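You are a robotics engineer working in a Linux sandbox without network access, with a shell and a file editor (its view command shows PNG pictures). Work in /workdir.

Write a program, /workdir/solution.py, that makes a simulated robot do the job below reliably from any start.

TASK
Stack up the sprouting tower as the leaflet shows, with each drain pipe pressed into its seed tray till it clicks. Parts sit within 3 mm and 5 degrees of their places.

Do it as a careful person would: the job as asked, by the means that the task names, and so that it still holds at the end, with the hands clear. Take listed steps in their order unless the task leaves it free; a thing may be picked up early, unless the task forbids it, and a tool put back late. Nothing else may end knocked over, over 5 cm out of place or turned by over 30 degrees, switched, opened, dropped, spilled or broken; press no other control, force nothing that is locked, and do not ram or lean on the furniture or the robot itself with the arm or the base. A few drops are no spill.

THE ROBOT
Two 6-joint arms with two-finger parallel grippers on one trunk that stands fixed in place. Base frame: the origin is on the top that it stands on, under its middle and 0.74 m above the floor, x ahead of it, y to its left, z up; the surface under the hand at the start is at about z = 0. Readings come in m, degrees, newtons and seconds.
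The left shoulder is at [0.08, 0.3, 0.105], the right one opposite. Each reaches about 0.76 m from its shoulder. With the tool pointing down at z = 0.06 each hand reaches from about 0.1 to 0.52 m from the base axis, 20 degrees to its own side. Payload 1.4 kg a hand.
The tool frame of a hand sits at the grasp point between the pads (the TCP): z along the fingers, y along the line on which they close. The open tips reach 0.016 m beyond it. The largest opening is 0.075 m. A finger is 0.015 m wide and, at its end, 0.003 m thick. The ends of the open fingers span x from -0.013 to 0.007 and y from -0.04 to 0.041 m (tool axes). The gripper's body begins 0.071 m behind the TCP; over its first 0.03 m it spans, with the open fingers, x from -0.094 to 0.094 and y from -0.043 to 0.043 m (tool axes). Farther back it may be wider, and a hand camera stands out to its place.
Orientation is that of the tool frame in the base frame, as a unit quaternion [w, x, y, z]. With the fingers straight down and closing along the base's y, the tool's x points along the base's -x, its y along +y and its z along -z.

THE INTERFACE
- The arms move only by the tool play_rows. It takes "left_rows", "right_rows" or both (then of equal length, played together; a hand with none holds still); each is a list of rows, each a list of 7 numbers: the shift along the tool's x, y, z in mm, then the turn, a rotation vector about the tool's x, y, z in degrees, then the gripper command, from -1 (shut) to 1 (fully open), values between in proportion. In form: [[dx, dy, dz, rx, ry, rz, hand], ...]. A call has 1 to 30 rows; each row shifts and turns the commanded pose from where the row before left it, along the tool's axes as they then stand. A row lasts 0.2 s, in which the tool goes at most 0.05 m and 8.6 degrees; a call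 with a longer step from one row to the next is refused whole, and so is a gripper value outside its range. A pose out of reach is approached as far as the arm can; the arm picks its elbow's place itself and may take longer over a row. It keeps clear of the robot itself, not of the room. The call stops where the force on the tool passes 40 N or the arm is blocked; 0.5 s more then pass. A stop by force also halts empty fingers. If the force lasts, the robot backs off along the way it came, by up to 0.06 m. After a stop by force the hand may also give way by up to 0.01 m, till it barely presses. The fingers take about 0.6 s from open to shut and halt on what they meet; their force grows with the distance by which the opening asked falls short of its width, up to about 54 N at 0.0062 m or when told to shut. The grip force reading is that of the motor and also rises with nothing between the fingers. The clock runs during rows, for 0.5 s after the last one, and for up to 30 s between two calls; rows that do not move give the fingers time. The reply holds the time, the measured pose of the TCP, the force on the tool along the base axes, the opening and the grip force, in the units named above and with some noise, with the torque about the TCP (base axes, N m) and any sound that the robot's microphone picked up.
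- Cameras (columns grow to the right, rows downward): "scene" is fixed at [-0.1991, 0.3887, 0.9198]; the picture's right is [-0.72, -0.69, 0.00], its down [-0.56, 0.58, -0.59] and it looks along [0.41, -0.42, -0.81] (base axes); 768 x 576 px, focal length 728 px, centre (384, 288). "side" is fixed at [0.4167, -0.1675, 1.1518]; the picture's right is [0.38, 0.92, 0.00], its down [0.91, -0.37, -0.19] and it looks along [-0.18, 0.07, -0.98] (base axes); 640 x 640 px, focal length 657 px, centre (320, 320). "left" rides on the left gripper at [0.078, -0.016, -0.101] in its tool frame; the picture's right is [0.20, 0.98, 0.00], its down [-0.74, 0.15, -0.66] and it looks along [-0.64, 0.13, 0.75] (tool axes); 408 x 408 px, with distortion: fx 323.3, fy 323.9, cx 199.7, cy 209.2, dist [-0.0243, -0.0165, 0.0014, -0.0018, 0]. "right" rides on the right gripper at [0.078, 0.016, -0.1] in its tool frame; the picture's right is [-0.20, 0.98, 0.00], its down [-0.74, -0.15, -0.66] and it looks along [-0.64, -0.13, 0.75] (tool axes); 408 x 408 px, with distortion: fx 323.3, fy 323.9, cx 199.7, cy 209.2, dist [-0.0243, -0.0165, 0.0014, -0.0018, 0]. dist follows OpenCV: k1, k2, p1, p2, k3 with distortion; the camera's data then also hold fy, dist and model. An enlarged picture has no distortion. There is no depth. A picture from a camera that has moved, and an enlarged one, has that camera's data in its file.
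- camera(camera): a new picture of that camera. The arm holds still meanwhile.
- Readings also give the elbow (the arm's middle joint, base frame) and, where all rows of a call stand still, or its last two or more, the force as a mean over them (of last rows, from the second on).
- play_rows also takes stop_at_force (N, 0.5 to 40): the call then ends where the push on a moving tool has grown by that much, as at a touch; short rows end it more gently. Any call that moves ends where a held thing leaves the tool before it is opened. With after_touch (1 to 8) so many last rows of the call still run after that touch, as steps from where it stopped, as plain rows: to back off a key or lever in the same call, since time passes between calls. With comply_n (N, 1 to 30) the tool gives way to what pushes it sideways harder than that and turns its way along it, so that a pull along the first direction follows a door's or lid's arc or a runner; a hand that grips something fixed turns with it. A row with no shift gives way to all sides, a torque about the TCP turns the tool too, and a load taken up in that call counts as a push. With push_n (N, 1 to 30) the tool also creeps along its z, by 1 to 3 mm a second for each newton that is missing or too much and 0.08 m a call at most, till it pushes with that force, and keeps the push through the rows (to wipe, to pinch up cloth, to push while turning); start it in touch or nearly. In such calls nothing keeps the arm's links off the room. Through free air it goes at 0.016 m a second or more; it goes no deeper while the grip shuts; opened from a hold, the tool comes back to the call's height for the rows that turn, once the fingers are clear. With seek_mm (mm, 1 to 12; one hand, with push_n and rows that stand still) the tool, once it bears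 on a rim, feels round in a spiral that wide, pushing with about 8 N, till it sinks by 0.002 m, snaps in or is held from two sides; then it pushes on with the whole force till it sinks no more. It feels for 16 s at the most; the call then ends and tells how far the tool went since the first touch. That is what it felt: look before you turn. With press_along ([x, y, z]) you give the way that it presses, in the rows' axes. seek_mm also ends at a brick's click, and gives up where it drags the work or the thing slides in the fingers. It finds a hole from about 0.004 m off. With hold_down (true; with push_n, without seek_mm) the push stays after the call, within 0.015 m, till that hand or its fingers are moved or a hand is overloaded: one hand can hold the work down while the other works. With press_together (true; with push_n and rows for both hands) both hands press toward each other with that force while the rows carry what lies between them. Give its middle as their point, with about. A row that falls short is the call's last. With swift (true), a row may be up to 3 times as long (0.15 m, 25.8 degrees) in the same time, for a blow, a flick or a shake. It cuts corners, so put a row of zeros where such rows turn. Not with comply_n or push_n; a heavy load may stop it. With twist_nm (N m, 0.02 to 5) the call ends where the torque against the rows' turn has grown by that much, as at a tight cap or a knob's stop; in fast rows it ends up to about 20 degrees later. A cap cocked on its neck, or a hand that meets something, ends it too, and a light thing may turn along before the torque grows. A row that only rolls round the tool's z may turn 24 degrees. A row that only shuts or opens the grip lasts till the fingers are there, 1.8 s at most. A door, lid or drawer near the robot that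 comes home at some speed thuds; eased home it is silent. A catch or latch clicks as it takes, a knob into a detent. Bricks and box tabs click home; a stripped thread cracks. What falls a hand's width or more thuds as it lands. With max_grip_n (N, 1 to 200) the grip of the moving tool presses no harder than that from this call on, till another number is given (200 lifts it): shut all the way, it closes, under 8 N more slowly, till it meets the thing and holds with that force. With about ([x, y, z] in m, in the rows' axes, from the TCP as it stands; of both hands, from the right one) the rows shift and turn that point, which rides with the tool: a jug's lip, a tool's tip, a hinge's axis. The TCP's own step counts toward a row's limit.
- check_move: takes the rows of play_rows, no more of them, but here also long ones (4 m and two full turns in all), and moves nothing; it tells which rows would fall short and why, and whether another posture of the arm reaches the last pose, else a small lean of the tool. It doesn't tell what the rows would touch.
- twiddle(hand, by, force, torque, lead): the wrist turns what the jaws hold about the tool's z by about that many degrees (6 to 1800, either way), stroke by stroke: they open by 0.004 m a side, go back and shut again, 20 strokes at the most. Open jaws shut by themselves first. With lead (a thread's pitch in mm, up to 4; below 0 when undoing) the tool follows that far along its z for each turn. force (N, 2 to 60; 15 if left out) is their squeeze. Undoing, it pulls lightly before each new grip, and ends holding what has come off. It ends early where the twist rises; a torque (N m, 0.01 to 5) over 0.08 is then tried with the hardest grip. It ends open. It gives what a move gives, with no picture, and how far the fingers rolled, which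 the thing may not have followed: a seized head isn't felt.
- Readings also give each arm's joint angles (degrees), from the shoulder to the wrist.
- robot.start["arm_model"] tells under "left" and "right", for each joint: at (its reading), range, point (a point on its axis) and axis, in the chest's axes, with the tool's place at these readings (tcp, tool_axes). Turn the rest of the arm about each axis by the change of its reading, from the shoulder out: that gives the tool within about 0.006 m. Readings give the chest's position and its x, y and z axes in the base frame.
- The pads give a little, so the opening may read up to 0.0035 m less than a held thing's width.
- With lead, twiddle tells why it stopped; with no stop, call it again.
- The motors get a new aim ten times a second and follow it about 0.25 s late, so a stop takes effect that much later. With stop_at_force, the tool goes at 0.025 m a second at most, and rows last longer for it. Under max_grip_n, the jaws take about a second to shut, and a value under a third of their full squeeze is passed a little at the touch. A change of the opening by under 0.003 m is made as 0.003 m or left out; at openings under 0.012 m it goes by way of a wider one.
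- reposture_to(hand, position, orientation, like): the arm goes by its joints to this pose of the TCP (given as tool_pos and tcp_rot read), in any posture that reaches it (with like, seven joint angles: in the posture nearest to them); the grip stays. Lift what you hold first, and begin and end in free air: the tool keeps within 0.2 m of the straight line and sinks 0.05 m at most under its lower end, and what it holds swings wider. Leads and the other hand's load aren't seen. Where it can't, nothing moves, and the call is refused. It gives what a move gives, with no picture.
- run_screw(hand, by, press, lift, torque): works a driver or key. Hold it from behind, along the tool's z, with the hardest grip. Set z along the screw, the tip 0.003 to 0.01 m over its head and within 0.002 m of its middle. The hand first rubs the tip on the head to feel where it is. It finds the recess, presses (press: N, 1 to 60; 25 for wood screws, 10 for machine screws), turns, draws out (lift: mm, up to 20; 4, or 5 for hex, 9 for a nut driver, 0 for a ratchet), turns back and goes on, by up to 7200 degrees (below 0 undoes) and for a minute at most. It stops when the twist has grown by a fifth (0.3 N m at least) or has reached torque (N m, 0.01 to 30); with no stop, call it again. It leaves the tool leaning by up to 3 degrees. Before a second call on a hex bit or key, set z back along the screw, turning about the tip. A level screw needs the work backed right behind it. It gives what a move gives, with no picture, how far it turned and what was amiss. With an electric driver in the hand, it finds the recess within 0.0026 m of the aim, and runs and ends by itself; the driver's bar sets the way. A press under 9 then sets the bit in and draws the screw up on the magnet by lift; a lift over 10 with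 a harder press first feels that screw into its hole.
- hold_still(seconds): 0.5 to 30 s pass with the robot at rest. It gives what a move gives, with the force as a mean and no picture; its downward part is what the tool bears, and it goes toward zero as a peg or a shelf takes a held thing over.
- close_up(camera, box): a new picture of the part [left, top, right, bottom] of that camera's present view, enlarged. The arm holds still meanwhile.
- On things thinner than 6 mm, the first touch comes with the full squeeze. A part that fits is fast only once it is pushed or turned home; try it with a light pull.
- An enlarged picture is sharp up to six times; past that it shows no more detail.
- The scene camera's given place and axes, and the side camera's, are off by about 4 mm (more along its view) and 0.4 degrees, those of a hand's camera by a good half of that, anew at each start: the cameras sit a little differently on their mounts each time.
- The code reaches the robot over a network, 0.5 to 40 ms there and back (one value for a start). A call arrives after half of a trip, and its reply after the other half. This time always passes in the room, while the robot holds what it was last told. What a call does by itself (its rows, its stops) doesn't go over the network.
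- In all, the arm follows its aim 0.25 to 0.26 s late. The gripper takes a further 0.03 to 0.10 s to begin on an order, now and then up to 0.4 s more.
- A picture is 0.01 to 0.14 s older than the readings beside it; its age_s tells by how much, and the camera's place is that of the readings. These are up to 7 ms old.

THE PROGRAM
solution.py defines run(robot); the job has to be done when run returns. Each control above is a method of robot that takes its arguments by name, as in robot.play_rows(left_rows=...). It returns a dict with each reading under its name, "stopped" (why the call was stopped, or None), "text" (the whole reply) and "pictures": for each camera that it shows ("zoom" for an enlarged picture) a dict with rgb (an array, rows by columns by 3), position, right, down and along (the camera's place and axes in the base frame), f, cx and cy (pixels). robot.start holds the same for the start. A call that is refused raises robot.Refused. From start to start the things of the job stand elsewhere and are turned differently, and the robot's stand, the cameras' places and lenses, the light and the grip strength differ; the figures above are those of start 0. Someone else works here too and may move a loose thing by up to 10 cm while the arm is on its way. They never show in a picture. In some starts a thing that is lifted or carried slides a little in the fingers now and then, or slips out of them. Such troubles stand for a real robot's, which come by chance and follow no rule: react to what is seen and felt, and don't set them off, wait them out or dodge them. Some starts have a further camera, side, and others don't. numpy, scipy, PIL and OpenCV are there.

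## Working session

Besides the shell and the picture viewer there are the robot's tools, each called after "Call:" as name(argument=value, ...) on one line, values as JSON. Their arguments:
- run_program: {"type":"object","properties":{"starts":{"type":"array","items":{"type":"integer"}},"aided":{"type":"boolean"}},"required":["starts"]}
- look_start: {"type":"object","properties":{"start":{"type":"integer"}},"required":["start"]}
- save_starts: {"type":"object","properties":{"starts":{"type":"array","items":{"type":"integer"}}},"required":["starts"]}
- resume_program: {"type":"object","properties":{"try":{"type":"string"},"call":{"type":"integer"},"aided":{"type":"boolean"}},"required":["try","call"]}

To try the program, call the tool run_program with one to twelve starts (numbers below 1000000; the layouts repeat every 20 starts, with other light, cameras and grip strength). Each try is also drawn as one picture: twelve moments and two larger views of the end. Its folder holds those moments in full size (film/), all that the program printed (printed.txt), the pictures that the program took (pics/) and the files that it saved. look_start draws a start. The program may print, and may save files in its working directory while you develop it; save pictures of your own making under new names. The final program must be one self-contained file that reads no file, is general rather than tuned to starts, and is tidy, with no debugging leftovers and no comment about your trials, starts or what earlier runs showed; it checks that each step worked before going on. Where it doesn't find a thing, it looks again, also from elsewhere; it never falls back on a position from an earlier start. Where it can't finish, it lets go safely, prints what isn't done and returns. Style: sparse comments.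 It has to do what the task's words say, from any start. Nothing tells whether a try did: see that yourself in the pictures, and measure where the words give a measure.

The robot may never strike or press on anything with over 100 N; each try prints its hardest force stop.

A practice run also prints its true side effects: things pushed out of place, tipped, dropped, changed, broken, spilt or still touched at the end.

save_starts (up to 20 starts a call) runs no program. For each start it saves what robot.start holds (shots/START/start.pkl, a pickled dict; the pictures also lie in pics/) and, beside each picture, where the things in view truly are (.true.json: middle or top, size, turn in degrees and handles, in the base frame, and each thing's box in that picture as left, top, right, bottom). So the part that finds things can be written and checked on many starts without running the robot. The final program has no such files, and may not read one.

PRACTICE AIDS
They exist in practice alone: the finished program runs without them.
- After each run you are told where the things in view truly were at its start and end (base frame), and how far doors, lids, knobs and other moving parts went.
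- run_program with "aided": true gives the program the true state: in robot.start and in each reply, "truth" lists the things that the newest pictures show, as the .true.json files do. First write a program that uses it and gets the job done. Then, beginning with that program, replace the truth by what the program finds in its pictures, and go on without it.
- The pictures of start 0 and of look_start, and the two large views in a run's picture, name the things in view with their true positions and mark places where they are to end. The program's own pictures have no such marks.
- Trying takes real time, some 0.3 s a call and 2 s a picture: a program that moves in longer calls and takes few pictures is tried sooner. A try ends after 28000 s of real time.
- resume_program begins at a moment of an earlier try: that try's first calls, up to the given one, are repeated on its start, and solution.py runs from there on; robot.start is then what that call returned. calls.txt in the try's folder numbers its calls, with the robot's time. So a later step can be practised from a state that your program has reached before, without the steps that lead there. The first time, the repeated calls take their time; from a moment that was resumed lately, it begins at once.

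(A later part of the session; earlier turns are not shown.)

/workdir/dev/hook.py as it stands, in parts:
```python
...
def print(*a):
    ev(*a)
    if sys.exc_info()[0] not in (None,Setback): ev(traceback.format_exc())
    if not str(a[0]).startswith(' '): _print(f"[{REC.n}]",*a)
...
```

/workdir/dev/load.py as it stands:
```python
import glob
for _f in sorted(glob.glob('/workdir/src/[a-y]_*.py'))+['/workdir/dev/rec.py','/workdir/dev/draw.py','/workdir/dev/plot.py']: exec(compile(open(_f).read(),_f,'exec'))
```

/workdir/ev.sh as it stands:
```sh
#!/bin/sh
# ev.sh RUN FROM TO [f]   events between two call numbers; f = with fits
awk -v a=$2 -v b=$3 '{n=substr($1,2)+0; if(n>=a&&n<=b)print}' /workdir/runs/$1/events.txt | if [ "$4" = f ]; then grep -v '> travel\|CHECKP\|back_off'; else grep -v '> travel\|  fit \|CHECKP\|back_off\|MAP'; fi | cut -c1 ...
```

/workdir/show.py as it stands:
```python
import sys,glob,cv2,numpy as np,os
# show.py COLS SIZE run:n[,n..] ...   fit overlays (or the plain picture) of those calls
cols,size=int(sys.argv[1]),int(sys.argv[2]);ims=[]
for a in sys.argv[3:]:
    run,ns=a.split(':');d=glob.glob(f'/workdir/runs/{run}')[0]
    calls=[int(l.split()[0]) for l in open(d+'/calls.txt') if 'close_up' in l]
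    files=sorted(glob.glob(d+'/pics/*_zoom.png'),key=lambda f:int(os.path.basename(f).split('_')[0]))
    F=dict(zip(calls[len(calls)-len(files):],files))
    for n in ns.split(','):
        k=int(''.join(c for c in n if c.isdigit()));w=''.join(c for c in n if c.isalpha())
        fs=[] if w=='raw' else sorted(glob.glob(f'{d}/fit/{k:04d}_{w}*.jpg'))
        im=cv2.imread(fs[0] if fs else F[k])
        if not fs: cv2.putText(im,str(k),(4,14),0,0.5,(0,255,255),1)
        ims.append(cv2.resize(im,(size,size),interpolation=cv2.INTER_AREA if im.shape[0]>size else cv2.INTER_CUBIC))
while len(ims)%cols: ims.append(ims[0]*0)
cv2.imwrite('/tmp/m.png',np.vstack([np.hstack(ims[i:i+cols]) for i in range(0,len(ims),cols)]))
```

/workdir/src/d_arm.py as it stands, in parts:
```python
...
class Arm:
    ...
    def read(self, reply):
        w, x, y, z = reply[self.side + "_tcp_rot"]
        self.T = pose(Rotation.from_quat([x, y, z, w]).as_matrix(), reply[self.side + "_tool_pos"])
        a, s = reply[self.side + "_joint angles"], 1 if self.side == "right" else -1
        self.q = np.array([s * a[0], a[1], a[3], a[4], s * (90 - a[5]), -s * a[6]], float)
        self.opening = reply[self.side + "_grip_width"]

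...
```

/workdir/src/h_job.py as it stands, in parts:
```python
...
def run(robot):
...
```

```bash
cd /workdir && sed -n 60,251p src/d_arm.py; W=170 ./ev.sh 026_start130 225 262 f | head -70
```

```text
    return pose(Rotation.from_matrix(axes).as_matrix(), picture["position"])


class Link:
    """The line to the robot. An arm at rest creeps a little, so every reply is read for both arms."""

    def __init__(self, robot):
        self.robot, self.start, self.arms, self.clicked = robot, robot.start, [], False

    def call(self, control, **arguments):
        try:
            reply = getattr(self.robot, control)(**arguments)
        except self.robot.Refused as refusal:
            raise Setback(f"{control} was refused: {refusal}")
        self.clicked |= any(sound in str(reply.get("heard")) for sound in ("snap", "click"))
        if control != "close_up":
            for arm in self.arms:
                arm.read(reply)
        return reply


class Camera:
    """offset is how far things appear in it from where the room's map has them."""

    def __init__(self, link, name):
        picture = link.start["pictures"][name]
        self.link, self.name, self.offset = link, name, np.zeros(3)
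        self.lens = {k: picture[k] for k in ("f", "cx", "cy", "rgb")}
        self.T = camera_pose(picture)

    def picture(self, points):
        """A picture of the part of the view that shows these points, or of all of it."""
        view = View(self.lens, self.T)
        low, high = np.zeros(2), view.size
        if points is not None:
            uv = view.project(points)
            half = np.clip(((uv.max(0) - uv.min(0)) / view.size).max() / 2, 1 / 12, 1 / 2) * view.size
            middle = np.clip((uv.max(0) + uv.min(0)) / 2, half, view.size - half)
            low, high = middle - half, middle + half
        return self.link.call("close_up", camera=self.name, box=[int(round(v)) for v in (*low, *high)])["pictures"]["zoom"]

    def look(self, points=None, hiders=()):
        return View(self.picture(points), self.T, hiders)


class Arm:
    """Moves one arm in spite of its joints' friction: each joint is aimed past its goal by what it takes to slip.

    held is the part in the fingers, in the tool's frame, and goes counts the tries made with it;
    exit is the shift that takes the hand out of a tight place.
    """

    def __init__(self, link, side):
        self.link, self.side, self.camera = link, side, Camera(link, side)
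        self.read(link.start)
        link.arms.append(self)
        self.aim, self.grip = self.T, 1.0
        self.mount = inv(self.T) @ self.camera.T
        self.bias = np.zeros((2, 6))
        self.offset, self.tower_offset, self.blind = np.zeros(3), None, 0.005
        self.hold = self.held = self.exit = None
        self.goes = 0

    def read(self, reply):
        w, x, y, z = reply[self.side + "_tcp_rot"]
        self.T = pose(Rotation.from_quat([x, y, z, w]).as_matrix(), reply[self.side + "_tool_pos"])
        a, s = reply[self.side + "_joint angles"], 1 if self.side == "right" else -1
        self.q = np.array([s * a[0], a[1], a[3], a[4], s * (90 - a[5]), -s * a[6]], float)
        self.opening = reply[self.side + "_grip_width"]

    def sync(self):
        """Make the aim known again, by setting it to where the tool is."""
        x, y, z, w = map(float, Rotation.from_matrix(self.T[:3, :3]).as_quat())
        self.aim = self.T
        with contextlib.suppress(Setback):
            self.link.call("reposture_to", hand=self.side, position=self.T[:3, 3].tolist(), orientation=[w, x, y, z])

    def play(self, aims, grips=None, **options):
        rows, poses, last = [], [], self.aim
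        for i, aim in enumerate(aims):
            for T in line(last, aim, 0.048, 8.3):
                step, last = inv(last) @ T, T
                rows.append([*map(float, step[:3, 3] * 1e3), *map(float, rotvec(step[:3, :3])),
                             self.grip if grips is None else float(grips[i])])
                poses.append(T)
        self.grip = rows[-1][6]
        size = math.ceil(len(rows) / math.ceil(len(rows) / 30))
        for i in range(0, len(rows), size):
            reply = self.link.call("play_rows", **{self.side + "_rows": rows[i:i + size]}, **options)
            self.aim = poses[i:i + size][-1]
            if reply["stopped"] or "out of reach" in reply["text"]:
                self.sync()
                if reply["stopped"] or len(rows) > 3:
                    raise Setback(f"the {self.side} arm stopped: {reply['stopped'] or 'out of reach'}")

    def lead(self):
        return inverse(self.side, self.aim)[0] - self.q

    def slip(self, q=None):
        return friction(self.side, self.q if q is None else q) + self.bias

    def follow(self, path, rest=1):
        """Go through a list of joint angles, one for each row; each joint is on the point of slipping before it moves."""
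        path, lead, aims = np.array([self.q, *path]), np.clip(self.lead(), *self.slip()), []
        for k, q in enumerate(path):
            ahead = path[k:] - path[max(k - 1, 0)]
            coming = ahead[(np.abs(ahead) > 0.08).argmax(0), range(6)]
            down, up = self.slip(q)
            lead = np.where(coming > 0.08, up, np.where(coming < -0.08, down, lead))
            lag = LAG * (path[min(k + 1, len(path) - 1)] - q)
            aims.append(forward(self.side, np.clip(q + lead + lag, Q_LOW, Q_HIGH))[0])
        self.play(aims + aims[-1:] * rest)

    def sweep(self, corners):
        path = []
        for a, b in zip(corners, corners[1:]):
            n = int(np.abs((b - a) * [1, 1, 0.9, 0.8, 0.7, 0.6]).max() / 3.5) + 2
            path += [a + (b - a) * (1 - math.cos(math.pi * (k + 1) / n)) / 2 for k in range(n)]
        self.follow(path, 2)

    def glide(self, goal, shift=0.012, free=True):
        before, path = self.q, [inverse(self.side, T)[0] for T in line(self.T, goal, shift, shift * 250)]
        self.follow(path, 2)
        if free and np.abs(path[-1] - self.q).max() < 0.6:
            self.learn(before, 0.4)

    def learn(self, before, least):
        lead, usual, moved = self.lead(), friction(self.side, self.q), self.q - before
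        for j in np.flatnonzero((np.abs(moved) > least) & (moved * (lead - self.slip().mean(0)) > 0)):
            way = int(moved[j] > 0)
            self.bias[way, j] = np.clip((self.bias[way, j] + lead[j] - usual[way, j]) / 2, -0.6 - SAG[j] / 2, 0.6)

    def nudge(self, e, J):
        """A small step against the error e, by the joints that will do it most surely; J is their effect on it."""
        before, lead, slip, options = self.q, self.lead(), self.slip(), []
        for js in JOINT_SETS:
            change = np.zeros(6)
            change[js] = np.linalg.solve(J[:, js].T @ J[:, js] + 0.05 * np.eye(len(js)), J[:, js].T @ e)
            way = np.sign(change)
            slack = np.maximum(way * (np.where(way > 0, slip[1], slip[0]) - lead) - 1.3 * JITTER, 0) * np.abs(way)
            noise = (J ** 2).sum(0) * (JITTER * np.where(slack > 0.1, 1, 0.6)) ** 2
            options.append((((e - J @ change) ** 2).sum() + 0.5 * noise[js].sum() + 0.05 * change @ change, js, way * slack + 0.75 * change))
        low, high = friction(self.side, before)
        lead = np.clip(lead + min(options, key=lambda o: o[0])[2], np.minimum(low, slip[0]) - 1.2 - SAG, np.maximum(high, slip[1]) + 1.2)
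        self.play([forward(self.side, np.clip(before + lead, Q_LOW, Q_HIGH))[0]])
        self.learn(before, 0.15)

    def error(self, goal, point):
        return np.r_[apply(goal, point) - apply(self.T, point), rotvec(goal[:3, :3] @ self.T[:3, :3].T)]

    def settle(self, goal, point, tolerance, turn, tries=9):
        """Bring a point of the tool to its place at the goal."""
        W = np.eye(6) / turn
        W[:3, :3] = gauge(tolerance)
        for _ in range(tries):
            e = W @ self.error(goal, point)
            if max(np.linalg.norm(e[:3]), np.linalg.norm(e[3:])) < 1:
                return
            self.nudge(e, W @ jacobian(self.side, self.q, apply(self.T, point)))

    def creep(self, place, way, point, tolerance, turn):
        """Take a point of the tool to a place, along a line that runs that way; False if something holds it up.

        The elbow stays still, for it would set off with a jerk.
        """
        start, shift = self.T, place - apply(self.T, point)
        for left in np.linspace(shift @ way, 0, max(math.ceil(shift @ way / 0.0023), 1) + 1)[1:]:
            goal = swung(self.side, start, point, shift - way * left)
            self.settle(goal, point, tolerance, turn, 4 if left else 6)
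            if self.error(goal, point)[:3] @ way > 0.0025:
                return False
        return True

    def relax(self):
        """Take the strain off the joints, so that they stay where they are."""
        self.play(line(self.aim, forward(self.side, np.clip(self.q + self.slip().mean(0), Q_LOW, Q_HIGH))[0], 0.02, 6.0))

    def set_opening(self, opening, **options):
        self.grip = float(np.clip(2 * opening / OPEN - 1, -1, 1))
        self.play([self.aim], **options)

    def look(self, points=None, hiders=()):
        self.camera.T = self.T @ self.mount
        picture = self.camera.picture(points)
        return View(picture, self.T @ self.mount, [*hand_solids(self.T, self.opening, self.blind), *hiders])


def hull(body, margin):
    """Points round a body, for framing it in a picture."""
    a = np.linspace(0, 2 * np.pi, 12, endpoint=False)
    r, s = body.shape.radius + margin, body.shape
    return apply(body.T, [(r * math.cos(t), r * math.sin(t), z) for t in a for z in (s.low - margin, s.high + margin)])
[226 258s]      fit close_in mesh 0.77 n225 d0.20 moved [-0.3  0.   0.3] 0.3
[228 259s]      fit close_in mesh 0.76 n225 d0.20 moved [-0.4 -0.3 -0.1] 0.1
[230 262s]      fit close_in mesh 0.77 n218 d0.17 moved [ 0.2  0.8 -0. ] 0.3
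[233 265s]      fit check_load mesh 0.76 n202 d0.20 moved [-0.3 -0.2  0.2] 0.2
[233 265s] < fetch right cpu 0.7
[233 265s] > place right [ 0.318 -0.112  0.076]
[234 272s]     TRUE mesh(1,4,124/2)
[235 272s]      fit refind tray 0.45 n96 moved [-6.7  1.1 -0.9] 5.3
[235 272s]      fit check_load mesh 0.72 n202 d0.23 moved [-0.  0. -0.] 0.2
[235 272s]      fit sight_seat tray 0.55 n69 d1.21 moved [-1.9  0.8  1.6] 3.6
[235 272s]      fit sight_seat tray 0.56 n69 d0.93 moved [-0.1 -0.1  0.2] 0.2
[237 274s]      fit check_load mesh 0.71 n202 d0.23 moved [ 0.   0.  -0.1] 0.0
[237 274s]      fit sight_seat tray 0.28 n149 d0.84 moved [-1.9 -0.  -0.4] 1.3
[237 274s]      fit sight_seat tray 0.28 n148 d0.72 moved [-0.1 -0.  -0.2] 0.2
[237 274s] Setback: the tower is not where it was
[238 276s] > survey (basin) <function Job.advanc
[240 276s] > place right [ 0.327 -0.111  0.088]
[241 279s]     TRUE mesh(9,7,138/2)
[242 279s]      fit refind tray 0.69 n100 moved [ -5.2  -1.4 -10.3] 2.8
[242 279s]      fit check_load mesh 0.67 n202 d0.23 moved [-0.  -0.   0.1] 0.2
[242 279s]      fit sight_seat tray 0.69 n100 d0.55 moved [-0.  -0.  -0.1] 0.2
[242 279s]      fit sight_seat tray 0.69 n100 d0.51 moved [-0. -0.  0.] 0.0
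[243 281s]     TRUE mesh(2,3,111/3)
[244 281s]      fit check_load mesh 0.73 n202 d0.23 moved [ 0. -0.  0.] 0.1
[244 281s]      fit sight_seat tray 0.67 n147 d0.53 moved [ 1.4 -0.1  0.4] 3.8
[244 281s]      fit sight_seat tray 0.70 n148 d0.48 moved [0.2 0.  0.3] 0.4
[244 281s]    look 3.4 53.0 3.4
[245 283s]     TRUE mesh(0,0,103/5)
[246 283s]      fit check_load mesh 0.73 n202 d0.23 moved [-0. -0.  0.] 0.1
[246 283s]      fit sight_seat tray 0.71 n153 d0.50 moved [ 0.6 -0.6  0. ] 0.3
[246 283s]      fit sight_seat tray 0.71 n153 d0.47 moved [ 0. -0.  0.] 0.0
[246 283s]    look 0.3 44.2 5.1
[247 284s]     TRUE mesh(1,0,102/5)
[248 285s]     TRUE mesh(1,0,101/5)
[249 286s]     TRUE mesh(1,0,98/4)
[251 287s]     TRUE mesh(1,0,95/4)
[254 289s]     TRUE mesh(0,0,95/4)
[255 290s]     TRUE mesh(1,1,93/4)
[256 291s]     TRUE mesh(1,1,90/3)
[258 292s]      fit check_load mesh 0.71 n186 d0.25 moved [-0.  -0.  -0.1] 0.3
[258 292s]      fit sight_seat tray 0.72 n211 d0.22 moved [-0.2 -0.5  0.2] 0.2
[258 292s]      fit sight_seat tray 0.72 n211 d0.22 moved [-0. -0.  0.] 0.0
[258 292s]    look 0.7 31.6 3.9
[261 294s]     TRUE mesh(1,1,89/3)
```

```bash
cd /workdir && grep -an "basin@" runs/026_start130/events.txt | grep TRUE | cut -c1-200; grep -a "Setback" runs/026_start130/events.txt; W=170 ./ev.sh 026_start130 905 930 f | head -50
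```

```text
789:[669 694s]     TRUE basin@[ 0.325 -0.116  0.023]/0 tray(2,1,62/0) mesh(1,1,99/0) tray@[ 0.171 -0.138  0.024]/0 bell(2,1,104/0) tray(3,1,102/0) mesh(1,1,59/0) bell(1,0,64/0) pipe(3,1,99/0) pipe(2,1
[237 274s] Setback: the tower is not where it was
[644 647s] Setback: the pipe lies otherwise than thought
[917 965s] Setback: the tower is not where it was
[922 967s] Setback: the tower is not where it was
[905 952s]      fit close_in bell 0.83 n186 d0.21 moved [ 3.5 -1.5 -0. ] 0.2
[909 956s]      fit close_in bell 0.78 n185 d0.19 moved [ 0.1 -0.6 -0. ] 0.1
[911 958s]      fit close_in bell 0.66 n183 d0.19 moved [ 0.6 -0.6 -0.2] 0.1
[914 962s]      fit check_load bell 0.84 n127 d0.27 moved [0.5 0.2 0.2] 0.2
[914 962s] < fetch right cpu 1.1
[914 962s] > place right [ 0.32  -0.113  0.169]
[915 965s]     TRUE bell(0,7,207/1)
[916 965s]      fit refind tray 0.32 n262 moved [4.5 1.2 2. ] 1.9
[917 965s]      fit check_load bell 0.78 n127 d0.32 moved [ 0.1  0.1 -0. ] 0.1
[917 965s]      fit sight_seat tray 0.32 n260 d0.44 moved [-1.1  0.1 -0.3] 1.9
[917 965s]      fit sight_seat tray 0.29 n352 d0.37 moved [0.7 0.1 0. ] 0.8
[917 965s] Setback: the tower is not where it was
[917 965s] > survey (basin) <function Job.advanc
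[919 965s] > place right [ 0.319 -0.113  0.169]
[920 967s]     TRUE bell(-2,5,205/2)
[921 967s]      fit refind tray 0.33 n261 moved [ 6.2 -2.9  0. ] 1.5
[922 967s]      fit check_load bell 0.82 n127 d0.31 moved [-0.1 -0.   0. ] 0.0
[922 967s]      fit sight_seat tray 0.32 n261 d0.50 moved [-2.   0.1  1.5] 0.7
[922 967s]      fit sight_seat tray 0.29 n362 d0.41 moved [-0.2  0.1  0.6] 0.5
[922 967s] Setback: the tower is not where it was
[922 967s] > survey (basin) <function Job.advanc
[924 967s] > place right [ 0.32  -0.113  0.169]
[925 969s]     TRUE bell(-1,4,206/2)
[926 969s]      fit refind tray 0.68 n220 moved [-11.    4.8  -7.3] 5.5
[927 969s]      fit check_load bell 0.80 n127 d0.37 moved [ 0.  0. -0.] 0.1
[927 969s]      fit sight_seat tray 0.69 n220 d0.32 moved [ 0.1  0.1 -0.1] 0.1
[927 969s]      fit sight_seat tray 0.69 n369 d0.23 moved [ 0.1 -0.   0. ] 0.0
[927 969s]      fit sight_seat hub 0.62 n325 d0.35 moved [0.2 0.4 0. ] 0.2
[928 972s]     TRUE bell(0,1,179/4)
[930 972s]      fit check_load bell 0.77 n127 d0.33 moved [ 0. -0.  0.] 0.1
[930 972s]      fit sight_seat tray 0.66 n244 d0.22 moved [-0.2 -0.4  0.5] 0.2
[930 972s]      fit sight_seat tray 0.65 n341 d0.21 moved [0.1 0.  0. ] 0.1
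[930 972s]      fit sight_seat hub 0.56 n283 d0.33 moved [0.2 0.3 0.2] 0.1
[930 972s]    look 1.7 35.3 4.3
```

```bash
cd /workdir && W=190 ./ev.sh 026_start130 636 690 f | head -80; python3 show.py 4 400 026_start130:235tray,916tray,921tray,926tray
```

```text
[636 640s]      fit inspect bell 0.77 n272 d0.52 moved [ 0.2 -0.4  0.4] 0.3
[636 640s]    inspect bell 0.77 0.4 0.5 0.3
[636 640s] MAP (tray@[0.497 0.243 0.032]/6,41 lid@[ 0.259 -0.328  0.024]/0,-65 mesh@[ 0.504 -0.48   0.017]/0,-59 bell@[0.285 0.118 0.02 ]/1,150 pipe@[0.349 0.054 0.016]/99,-98) TOWER (basin@
[636 640s] > survey (tray) <function Job.advanc
[638 640s] > fetch pipe@[0.349 0.054 0.016]/99,-98 right
[641 647s] > sight right pipe@[0.335 0.05  0.016]/99,-98
[643 647s]      fit sight pipe 0.19 n221 d0.96 moved [-0.3  3.9  2.9] 2.1
[643 647s]      fit sight pipe 0.19 n221 d0.96 moved [-0.3  3.9  2.9] 2.1
[643 647s]      fit sight pipe 0.83 n221 d0.43 moved [-0.   0.   0.1] 0.0
[643 647s]      fit sight pipe 0.83 n221 d0.43 moved [-0.   0.   0.1] 0.0
[643 647s]      fit sight pipe 0.83 n220 d0.44 moved [-0.   0.   0.1] 0.0
[643 647s]      fit sight pipe 0.83 n221 d0.43 moved [-0.   0.   0.1] 0.0
[643 647s]      fit sight pipe 0.83 n221 d0.43 moved [-0.   0.   0.1] 0.0
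[643 647s]      fit sight pipe 0.83 n220 d0.44 moved [-0.   0.   0.1] 0.0
[643 647s] < sight pipe@[0.334 0.052 0.019]/101,-99 cpu 0.8
[644 647s]      fit anchor socket 0.16 n301 d0.59 moved [1.2 4.9 0. ] 1.2
[644 647s]      fit anchor socket 0.57 n299 d0.41 moved [ 5.8 -0.8 -1.6] 1.7
[644 647s]      fit anchor socket 0.57 n299 d0.41 moved [ 5.8 -7.8 -1.5] 1.7
[644 647s]      fit anchor socket 0.57 n299 d0.41 moved [-1.1  6.2 -1.7] 1.6
[644 647s]      fit anchor socket 0.57 n299 d0.41 moved [-1.1 -0.8 -1.6] 1.6
[644 647s]      fit anchor socket 0.18 n296 d0.59 moved [ 1.6 -4.4 -0.3] 0.3
[644 647s]      fit anchor socket 0.22 n262 d0.61 moved [-1.2  5.3 -0.4] 1.8
[644 647s]      fit anchor socket 0.22 n263 d0.61 moved [-1.1 -1.7 -0.2] 1.4
[644 647s]      fit anchor socket 0.14 n239 d0.70 moved [ 2.7  1.8 -0. ] 0.1
[644 647s]      fit anchor socket 0.59 n299 d0.43 moved [ 0.2 -0.  -0.7] 0.1
[644 647s] Setback: the pipe lies otherwise than thought
[644 647s] > survey (tray) <function Job.advanc
[646 647s] > choose tray
[646 647s] < choose (tray@[0.497 0.243 0.032]/6,41 left hold7) cpu 0.1
[646 647s] > fetch tray@[0.497 0.243 0.032]/6,41 left
[652 667s] > sight left tray@[0.501 0.231 0.032]/6,41
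[653 667s]      fit refind tray 0.76 n269 moved [-0.1 -0.  -1. ] 2.8
[653 667s] < sight tray@[0.501 0.231 0.031]/4,66 cpu 0.4
[654 668s] > close_in left tray@[0.501 0.231 0.031]/4,66
[656 670s]      fit close_in tray 0.73 n248 d0.41 moved [-0.4  1.2  1.7] 0.4
[658 672s]      fit close_in tray 0.74 n233 d0.44 moved [-0.4 -0.3  0.3] 0.4
[662 676s]      fit close_in tray 0.78 n192 d0.40 moved [-0.8  0.  -0.5] 0.1
[663 677s]     TRUE tray@[0.492 0.231 0.03 ]/7
[665 680s]      fit check_load tray 0.76 n178 d0.41 moved [-0.   0.7  0.9] 0.9
[665 680s] < fetch left cpu 1.2
[665 680s] > set_down left
[665 680s] > resting_place left
[665 680s] < resting_place ([ 0.204 -0.104  0.048] tray@[ 0.16  -0.131  0.024]/0,0) cpu 0.6
[666 688s]     TRUE mesh(0,1,99/0) bell(0,0,104/0) tray(0,1,102/0) pipe(0,1,99/0)
[667 691s]     TRUE tray(1,1,62/0) mesh(1,1,99/0) tray@[ 0.169 -0.127  0.027]/4 bell(2,1,104/0) tray(2,1,102/0) mesh(1,1,59/0) pipe(2,1,99/0) pipe(1,1,59/0)
[668 693s]     TRUE tray@[ 0.171 -0.138  0.025]/1 bell(1,0,64/0)
[669 694s]     TRUE basin@[ 0.325 -0.116  0.023]/0 tray(2,1,62/0) mesh(1,1,99/0) tray@[ 0.171 -0.138  0.024]/0 bell(2,1,104/0) tray(3,1,102/0) mesh(1,1,59/0) bell(1,0,64/0) pipe(3,1,99/0) pi
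[670 697s] > survey (tray) <function Job.advanc
[673 697s] > choose tray
[673 697s] < choose (tray@[ 0.182 -0.131  0.024]/0,158 right hold7) cpu 0.1
[673 697s] > fetch tray@[ 0.182 -0.131  0.024]/0,158 right
[679 721s] > sight right tray@[ 0.164 -0.131  0.024]/0,158
[680 721s]      fit refind tray 0.71 n323 moved [-1.3 -0.5 -0.9] 2.2
[680 721s] < sight tray@[ 0.162 -0.132  0.023]/2,-39 cpu 0.5
[681 722s] > close_in right tray@[ 0.162 -0.132  0.023]/2,-39
[683 724s]      fit close_in tray 0.73 n244 d0.31 moved [ 1.7 -1.1 -0.3] 0.3
[685 726s]      fit close_in tray 0.75 n231 d0.29 moved [ 0.2  0.2 -0.4] 0.1
[687 729s]      fit close_in tray 0.71 n193 d0.32 moved [ 0.4 -0.7  0.2] 0.2
[688 730s]     TRUE tray@[ 0.17  -0.137  0.024]/0
[690 732s]      fit check_load tray 0.66 n160 d0.39 moved [0.6 0.4 0.9] 0.8
[690 732s] < fetch right cpu 1.2
[690 732s] > place right [ 0.281 -0.072  0.165]
```

View /tmp/m.png

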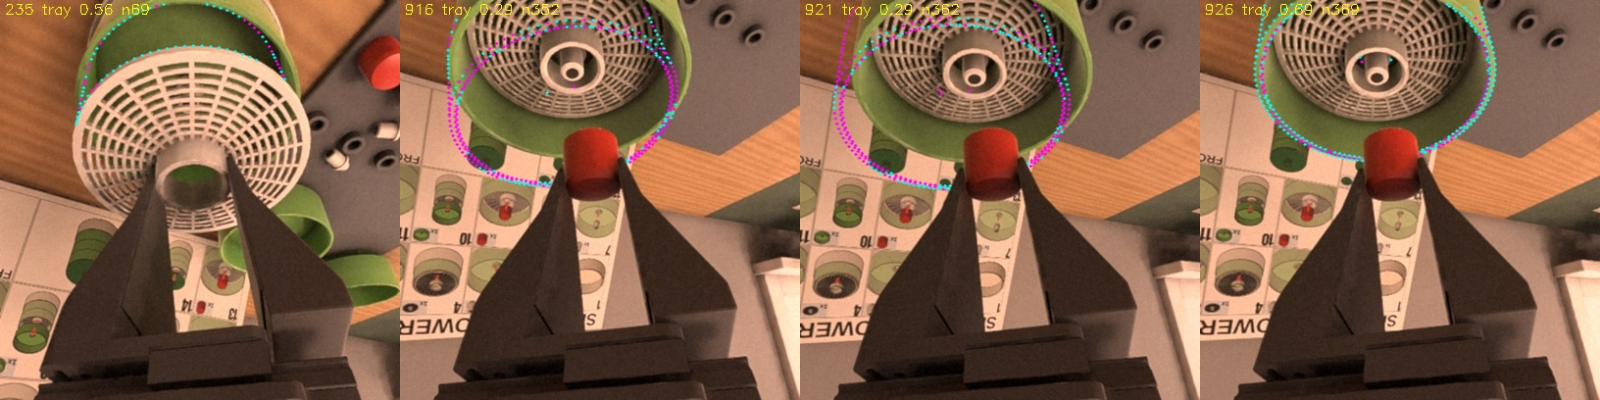

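```bash
cd /workdir && sed -n 1,280p src/c_fit.py; grep -n "class View" -A48 src/a_base.py
```

```text
# ---------------------------------------------------------------- fitting shapes to pictures

def ramp(x, low, high):
    return np.clip((x - low) / (high - low), 0.0, 1.0)


def colour_match(rgb, colour):
    r, g, b = rgb[..., 0], rgb[..., 1], rgb[..., 2]
    top = np.maximum(np.maximum(r, g), b) + 6.0
    if colour == "red":
        return ramp((r - np.maximum(g, b)) / top, 0.33, 0.5)
    if colour == "white":
        return ramp((top - 6.0 - np.minimum(np.minimum(r, g), b)) / top, 0.38, 0.26)
    return ramp((g - np.maximum(r, b)) / top, 0.06, 0.16)


class View:
    """A picture without distortion, from a camera at T."""

    def __init__(self, picture, T, hiders=()):
        self.rgb = np.ascontiguousarray(picture["rgb"], np.float32)
        self.T, self.eye, self.hiders = T, T[:3, 3], list(hiders)
        self.f, self.centre = float(picture["f"]), np.array([picture["cx"], picture["cy"]], float)
        self.size = np.array(self.rgb.shape[1::-1], float)

    def project(self, points):
        c = (np.asarray(points) - self.eye) @ self.T[:3, :3]
        return self.centre + self.f * c[..., :2] / np.maximum(c[..., 2:], 1e-3)

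    def depth(self, points):
        return (np.asarray(points) - self.eye) @ self.T[:3, 2]

    def ray(self, uv):
        xy = (np.asarray(uv, float) - self.centre) / self.f
        return np.concatenate([xy, np.ones_like(xy[..., :1])], -1) @ self.T[:3, :3].T

    def on_level(self, uv, z):
        d = self.ray(uv)
        return self.eye + d * (z - self.eye[2]) / np.minimum(d[..., 2:], -1e-3)

    def inside(self, uv, border=0.0):
        return np.all((uv > border) & (uv < self.size - border), -1)

    def sample(self, uv, image=None):
        uv = np.asarray(uv, np.float32) - 0.5
        return cv2.remap(self.rgb if image is None else image, uv[..., 0], uv[..., 1], cv2.INTER_LINEAR,
                         borderMode=cv2.BORDER_REPLICATE)


class Edges:
    """A body's visible edges in some views, and the picture edges that lie across each of them."""

    def __init__(self, body, views, others, reach, count, plain=False):
        others = others(body) if callable(others) else others
        self.join([self.gather(body, v, others, reach, count, plain) for v in views])

    def join(self, rows):
        rows = [r for r in rows if r is not None]
        self.n = 0
        if rows:
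            self.uv, self.normal, self.J, self.weight, self.outer, self.at, self.strength = map(np.concatenate, zip(*rows))
            self.n = len(self.uv)

    @staticmethod
    def gather(body, view, others, reach, count, plain):
        shape, R = body.shape, body.T[:3, :3]
        depth = view.depth(body.middle)
        if depth < 0.02:
            return None
        span = min(shape.extent, 0.6 * view.size.max() * depth / view.f)
        step = max(span * 16 / count, 2.5 * depth / view.f)
        P, _, out, weight, outer = shape.contours(apply(inv(body.T), view.eye), step)
        P, out = apply(body.T, P), out @ R.T
        uv = view.project(P)
        keep = view.inside(uv, 4) & (view.depth(P) > 0.02)
        for other in list(others) + view.hiders:
            if keep.any():
                hit = other.first_hit(view.eye, P[keep] + out[keep] * 2e-4)
                if isinstance(other, Body) and other.shape.colour[-5:] == shape.colour[-5:]:
                    outer[keep] &= np.isinf(hit)
                keep[keep] = hit > 0.997
        if keep.sum() < 3:
            return None
        P, out, uv, weight, outer = P[keep], out[keep], uv[keep], weight[keep], outer[keep]
        normal = out @ view.T[:3, :2]
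        size = np.linalg.norm(normal, axis=1)[:, None]
        normal /= size
        move = out * view.f / (view.depth(P)[:, None] * size)
        J = np.c_[move, np.cross(P - body.middle, move) @ R[:, :2]]

        offsets = np.arange(-reach - 4, reach + 5)
        line = uv[:, None] + normal[:, None] * offsets[None, :, None]
        along = normal[:, None, ::-1] * [1.3, -1.3]
        strip = (view.sample(line) + view.sample(line + along) + view.sample(line - along)) / 3
        ahead, behind = 0.6 * strip[:, 4:-2] + 0.4 * strip[:, 5:-1], 0.6 * strip[:, 2:-4] + 0.4 * strip[:, 1:-5]
        rise = np.linalg.norm(ahead - behind, axis=2)
        level = (ahead + behind).mean(2) / 2 + 40.0
        left, mid, right = rise[:, :-2], rise[:, 1:-1], rise[:, 2:]
        peak = (mid > left) & (mid >= right) & view.inside(line[:, 4:-4], 2)
        at = offsets[4:-4] + np.clip(0.5 * (left - right) / np.minimum(left - 2 * mid + right, -1e-6), -0.5, 0.5)
        contrast = (mid / level[:, 1:-1]) ** 2
        strength = peak * contrast / (contrast + 0.09 ** 2)
        if not plain:
            inner, beyond = (strip[:, 1:-7] + strip[:, 2:-6]) / 2, (strip[:, 7:-1] + strip[:, 8:]) / 2
            own, there = colour_match(inner, shape.colour), colour_match(beyond, shape.colour)
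            if shape.colour == "white":
                there = there * ramp(beyond.mean(2) / (inner.mean(2) + 1), 0.7, 0.95)
            strength *= (0.15 + 0.85 * own) * np.where(outer[:, None], 1 - 0.6 * there, 0.3 + 0.7 * colour_match(beyond, shape.colour))
        best = np.argsort(-strength, 1)[:, :min(10, 2 + reach // 3)]
        return uv, normal, J, weight, outer, np.take_along_axis(at, best, 1), np.take_along_axis(strength, best, 1)

    def search(self, root, offset, reach, rng):
        """The shifts that fit best, by annealed sampling; root is a square root of the prior's covariance."""
        grid = np.arange(-reach - 1, reach + 1.1, 0.5)
        A = self.J @ root
        spread, V = np.linalg.eigh(A.T @ A / self.n)
        spread = np.sqrt(np.maximum(spread, 1e-12))
        centre = np.linalg.solve(root, -offset)
        seeds, blur = np.zeros((1, len(root))), reach / 2.2
        while blur > 0.7:
            tries = np.repeat(seeds, 1200 // len(seeds), 0)
            tries = np.vstack([seeds, tries + (rng.standard_normal(tries.shape) * np.minimum(1.0, 0.8 * blur / spread)) @ V.T])
            blur /= 1.7
            table = (self.strength[:, :, None] * np.exp(-0.5 * ((grid - self.at[:, :, None]) / max(blur, 0.8)) ** 2)).max(1)
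            table = (table * self.weight[:, None]).astype(np.float32)
            index = np.clip(((tries @ A.T - grid[0]) * 2 + 0.5).astype(np.int32), 0, len(grid) - 1)
            score = table.ravel()[index + np.arange(self.n) * len(grid)].sum(1) / self.weight.sum()
            score -= 0.004 * ((tries - centre) ** 2).sum(1)
            seeds = tries[np.argsort(-score)[:24]]
        chosen = [seeds[0]]
        for s in seeds:
            if len(chosen) < 4 and all(np.abs(A @ (s - c)).mean() > 1.0 for c in chosen):
                chosen.append(s)
        return [root @ s for s in chosen]

    def polish(self, x, information, offset):
        for blur in (1.6, 1.2, 1.0, 0.8, 0.8, 0.8):
            gap = self.at - (self.J @ x)[:, None]
            like = self.strength * np.exp(-0.5 * (gap / blur) ** 2)
            k = like.argmax(1)[:, None]
            gap, like = np.take_along_axis(gap, k, 1)[:, 0], np.take_along_axis(like, k, 1)[:, 0]
            w = like * self.weight / 1.5 ** 2
            H = self.J.T @ (self.J * w[:, None]) + information
            x = x + np.linalg.solve(H, self.J.T @ (w * gap) - information @ (x + offset))
        return (like * self.weight).sum() / self.weight.sum(), x, H


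def nudged(body, x):
    R = Rotation.from_rotvec(body.T[:3, :2] @ x[3:]).as_matrix() @ body.T[:3, :3]
    return Body(body.shape, pose(R, body.middle + x[:3] - R @ body.shape.middle))


def fit(guess, views, shift, tilt, others=(), plain=False, count=260):
    """Lay a body on the pictures, starting from a guess that is off by about shift (m) and tilt (degrees).

    Either may be a matrix whose columns are the errors to expect. A plain fit goes by edges of any colour.
    The others may hide the body; a function gives them if they move with it.
    The result carries score (the share of its edges that were found), seen (their number) and doubt (m).
    """
    rng, prior = np.random.default_rng(0), np.zeros((5, 5))
    shift, tilt = np.dot(np.eye(3), shift), np.radians(np.dot(guess.T[:3, :2].T, tilt))
    prior[:3, :3], prior[3:, 3:] = shift @ shift.T, tilt @ tilt.T
    information, root = np.linalg.inv(prior), np.linalg.cholesky(prior)
    scale = max(v.f / max(v.depth(guess.middle), 0.05) for v in views)
    error = np.linalg.norm(shift, 2) + 0.6 * guess.shape.extent * np.linalg.norm(tilt, 2)
    reach = int(np.clip(2.2 * error * scale, 5, 60))
    body, offset = Body(guess.shape, guess.T), np.zeros(5)
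    body.score, body.seen, body.support, body.doubt = 0.0, 0, 0.0, 1.0
    for reach in (reach, max(5, reach // 3), 4, 3):
        edges = Edges(body, views, others, reach, count, plain)
        if edges.n < 12:
            body.score = 0.0
            break
        starts = edges.search(root, offset, reach, rng) if reach > 4 else [np.zeros(5)]
        results = [edges.polish(x, information, offset) for x in starts]
        score, x, H = max(results, key=lambda r: r[0] - 0.004 * (r[1] + offset) @ information @ (r[1] + offset))
        body, offset = nudged(body, x), offset + x
        body.score, body.seen, body.support = score, edges.n, (score - 0.3) * edges.weight.sum()
        body.covariance = np.linalg.inv(H)
        body.doubt = math.sqrt(np.linalg.eigvalsh(body.covariance[:3, :3])[-1])
    return body


class StackEdges(Edges):
    """The edges of several bodies; each has a matrix that gives its share of a common motion."""

    def __init__(self, bodies, shares, views, others, reach):
        rows = [(self.gather(b, v, [o for o in bodies + others if o is not b], reach, 220, True), share)
                for b, share in zip(bodies, shares) for v in views]
        self.join([(*r[:2], r[2] @ share, *r[3:]) for r, share in rows if r is not None])


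def fit_stack(bodies, views, others):
    """Fit bodies that stand on one another, the topmost first: they keep their heights, and each has a little play.

    Gives the bodies and the support for them.
    """
    R, shares = bodies[0].T[:3, :2], []
    for k, body in enumerate(bodies):
        share = np.eye(5, 3 + 2 * len(bodies))
        share[:3, 3:5] = np.cross(R.T, body.middle - bodies[0].middle).T
        share[:3, 5:5 + 2 * k] = np.tile(R, k)
        shares.append(share)
    root = np.diag([0.002] * 3 + [math.radians(1)] * 2 + [0.0008] * (2 * len(bodies) - 2))
    information, offset, rng = np.linalg.inv(root @ root), np.zeros(len(root)), np.random.default_rng(0)
    for reach in (9, 4, 3):
        edges = StackEdges(bodies, shares, views, others(bodies[0]), reach)
        if edges.n < 12:
            return bodies, 0.0
        starts = edges.search(root, offset, reach, rng) if reach > 4 else [0 * offset]
        score, x, _ = max((edges.polish(x, information, offset) for x in starts), key=lambda r: r[0])
        bodies, offset = [nudged(b, share @ x) for b, share in zip(bodies, shares)], offset + x
    return bodies, (score - 0.3) * edges.weight.sum()


def track(body, views, shift, tilt, others=()):
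    """A fit from a good guess. Glossy rims take on the colours round them, so colour doesn't count here."""
    return fit(body, views, shift, tilt, others, True)


def likeliest(fits):
    return max(fits, key=lambda b: b.support)


def ranged(body, view, shares, shift, tilt, others=()):
    """The likeliest of the fits that start from several distances, each farther by a share of the guessed one."""
    return likeliest(track(body.moved(translation(d)), [view], shift, tilt, others) for d in np.outer(shares, body.middle - view.eye))


def slide(view, bodies, others=()):
    """The turn of the camera, of up to 8 degrees, that lays the bodies' outlines on the borders of their colours."""
    scale, score = view.f / view.depth(bodies[0].middle), 0.0
    turns = np.dstack(np.meshgrid(*[np.linspace(-0.14, 0.14, 41)] * 2)).reshape(-1, 2)
    for body in bodies:
        edges = Edges(body, [view], [b for b in [*bodies, *others] if b is not body], 3, 260)
        if edges.n and edges.outer.any():
            mask = cv2.GaussianBlur(colour_match(view.rgb, body.shape.colour), (0, 0), 0.003 * scale)
            uv, step = edges.uv[edges.outer] + view.f * turns[:, None], 0.004 * scale * edges.normal[edges.outer]
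            score += (view.sample(uv - step, mask) - view.sample(uv + step, mask)).sum(1)
    u, v = turns[np.argmax(score * np.exp(-0.5 * (turns ** 2).sum(1) / 0.16 ** 2))]
    at = view.project(bodies[0].middle)
    R = turn_onto(view.ray(at), view.ray(at + view.f * np.array([u, v])))
    return pose(R, view.eye - R @ view.eye)


def refind(body, view, others=(), bulk=None):
    """A fit from a rough guess, first by the colour of the bulk that the body is part of.

    An inner rim may pass for the outer one, so other distances are tried too.
    """
    rough = [fit(Body(bulk or body.shape, body.T), [view], leeway(0.005, view.T[:3, :2] * s), 4, others) for s in (0.004, 0.012)]
    seen = Body(body.shape, likeliest(fit(b, [view], 0.003, 2, others) for b in rough).T)
    return ranged(seen, view, (0, -0.013, 0.013, -0.026, 0.026, -0.05), 0.0015, 2, others)


def scan(view, body, span, count=6):
    """Fits of a body that may be off by `span` across the line of sight, from where the edges run most like its own."""
    image = cv2.GaussianBlur(view.rgb, (0, 0), 1.2)
    gx, gy = (cv2.Sobel(image, cv2.CV_32F, *d, scale=0.5) for d in ((1, 0), (0, 1)))
    field = np.dstack([(gx * gx - gy * gy).sum(2), (2 * gx * gy).sum(2)])
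    field /= ((gx * gx + gy * gy).sum(2) + (0.1 * (image.mean(2) + 40)) ** 2)[..., None]
    ray, found = body.middle - view.eye, []
    field = cv2.GaussianBlur(field, (0, 0), 0.0005 * view.f / view.depth(body.middle))
    shifts = np.dstack(np.meshgrid(*[np.linspace(-span / 3, span / 3, 29)] * 2)).reshape(-1, 2)
    for x, y, farther in itertools.product((-1, 0, 1), (-1, 0, 1), (-0.1, 0, 0.1)):
        guess = body.moved(translation(view.T[:3, :2] @ [x, y] * span * 2 / 3 + ray * farther))
        edges = Edges(guess, [view], (), 3, 160, True)
        if edges.n > 20:
            nx, ny = edges.normal.T
            seen = view.sample(edges.uv + shifts[:, None] * view.f / view.depth(guess.middle), field)
            score = (seen * np.c_[nx * nx - ny * ny, 2 * nx * ny]).sum(2) @ edges.weight / math.sqrt(edges.weight.sum())
            found += [(score[k], guess.moved(translation(view.T[:3, :2] @ shifts[k]))) for k in np.argsort(-score)[:40]]
    chosen = []
    for _, guess in sorted(found, key=lambda f: -f[0]):
        if len(chosen) < count and all(angle(guess.middle - view.eye, c.middle - view.eye) > 1.2 for c in chosen):
            chosen.append(guess)
    fits = [track(track(guess, [view], leeway(0.001, unit(ray) * 0.006), 5), [view], 0.001, 2) for guess in chosen]
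    return sorted(fits, key=lambda b: -b.support)
```

```bash
cd /workdir && ls runs/026_start130/pics | head -8; ls shots/3/pics; cat > /tmp/w1.py <<'EOF'
exec(open('/workdir/dev/run.py').read())
import glob
def wood_colour(rgb):
    r,g,b=np.moveaxis(rgb.astype(np.float32)+1,2,0)
    m=(r>50)&(r<250)&(g>0.55*r)&(g<0.92*r)&(b<0.87*g)&(b>0.45*g)&(b<0.68*r)
    return np.median(r[m]/g[m]),np.median(b[m]/g[m]),m.mean(),np.median(g[m]),m
rows=[];ims=[]
for d in sorted(glob.glob('/workdir/runs/02[0-6]_*')):
    for c in ('scene','side','left','right'):
        f=glob.glob(f'{d}/pics/000_{c}.png')
        if f:
            rgb=np.array(Image.open(f[0]).convert('RGB'));w=wood_colour(rgb);rows.append((d[-12:],c,*w[:4],f[0]))
a=np.array([r[2:6] for r in rows]);print(len(a));print(np.nanpercentile(a,[0,1,5,25,50,75,95,99,100],axis=0).round(3))
for c in ('scene','side','left','right'): print(c,np.nanpercentile([r[4] for r in rows if r[1]==c],[0,5,25,50]).round(3))
pick=sorted(rows,key=lambda r:r[2])[:3]+sorted(rows,key=lambda r:-r[2])[:3]+sorted(rows,key=lambda r:r[3])[:2]+sorted(rows,key=lambda r:-r[3])[:2]+sorted(rows,key=lambda r:r[4])[:2]
for r in pick:
    print(r[:2],np.round(r[2:6],2))
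    rgb=np.array(Image.open(r[6]).convert('RGB'));m=wood_colour(rgb)[4]
    bal=np.clip(rgb*[np.nanmedian(a[:,0])/r[2],1,np.nanmedian(a[:,1])/r[3]],0,255).astype(np.uint8)
    ims.append(np.vstack([cv2.resize(x[:,:,::-1],(260,220)) for x in (rgb,bal,rgb*m[...,None])]))
cv2.imwrite('/tmp/m.png',np.vstack([np.hstack(ims[:6]),np.hstack(ims[6:])]))
EOF
python3 /tmp/w1.py
```

```text
000_left.json
000_left.png
000_right.json
000_right.png
000_scene.json
000_scene.png
000_side.json
000_side.png
000_left.json
000_left.png
000_left.true.json
000_right.json
000_right.png
000_right.true.json
000_scene.json
000_scene.png
000_scene.true.json
000_side.json
000_side.png
000_side.true.json
300
[[  1.134   0.614   0.095  78.   ]
 [  1.168   0.631   0.154  80.99 ]
 [  1.194   0.647   0.184  91.   ]
 [  1.246   0.667   0.246 108.   ]
 [  1.278   0.687   0.333 120.   ]
 [  1.306   0.712   0.388 132.   ]
 [  1.349   0.739   0.5   147.   ]
 [  1.379   0.757   0.533 164.01 ]
 [  1.5     0.802   0.846 174.   ]]
scene [0.146 0.235 0.271 0.304]
side [0.156 0.315 0.35  0.368]
left [0.233 0.353 0.415 0.444]
right [0.095 0.167 0.196 0.204]
('/023_start93', 'right') [  1.13   0.75   0.15 106.  ]
('025_start107', 'right') [ 1.13  0.75  0.09 94.  ]
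('/023_start64', 'right') [  1.14   0.75   0.2  127.  ]
('/024_start96', 'right') [ 1.5   0.64  0.26 90.  ]
('/020_start77', 'scene') [  1.4    0.62   0.32 108.  ]
('/023_start99', 'right') [ 1.39  0.63  0.23 98.  ]
('/020_start77', 'right') [ 1.37  0.61  0.28 98.  ]
('/020_start77', 'scene') [  1.4    0.62   0.32 108.  ]
('026_start130', 'right') [ 1.37  0.8   0.85 82.  ]
('026_start135', 'side') [  1.27   0.78   0.35 110.  ]
('025_start107', 'right') [ 1.13  0.75  0.09 94.  ]
('/024_start75', 'scene') [ 1.3   0.67  0.15 99.  ]
```

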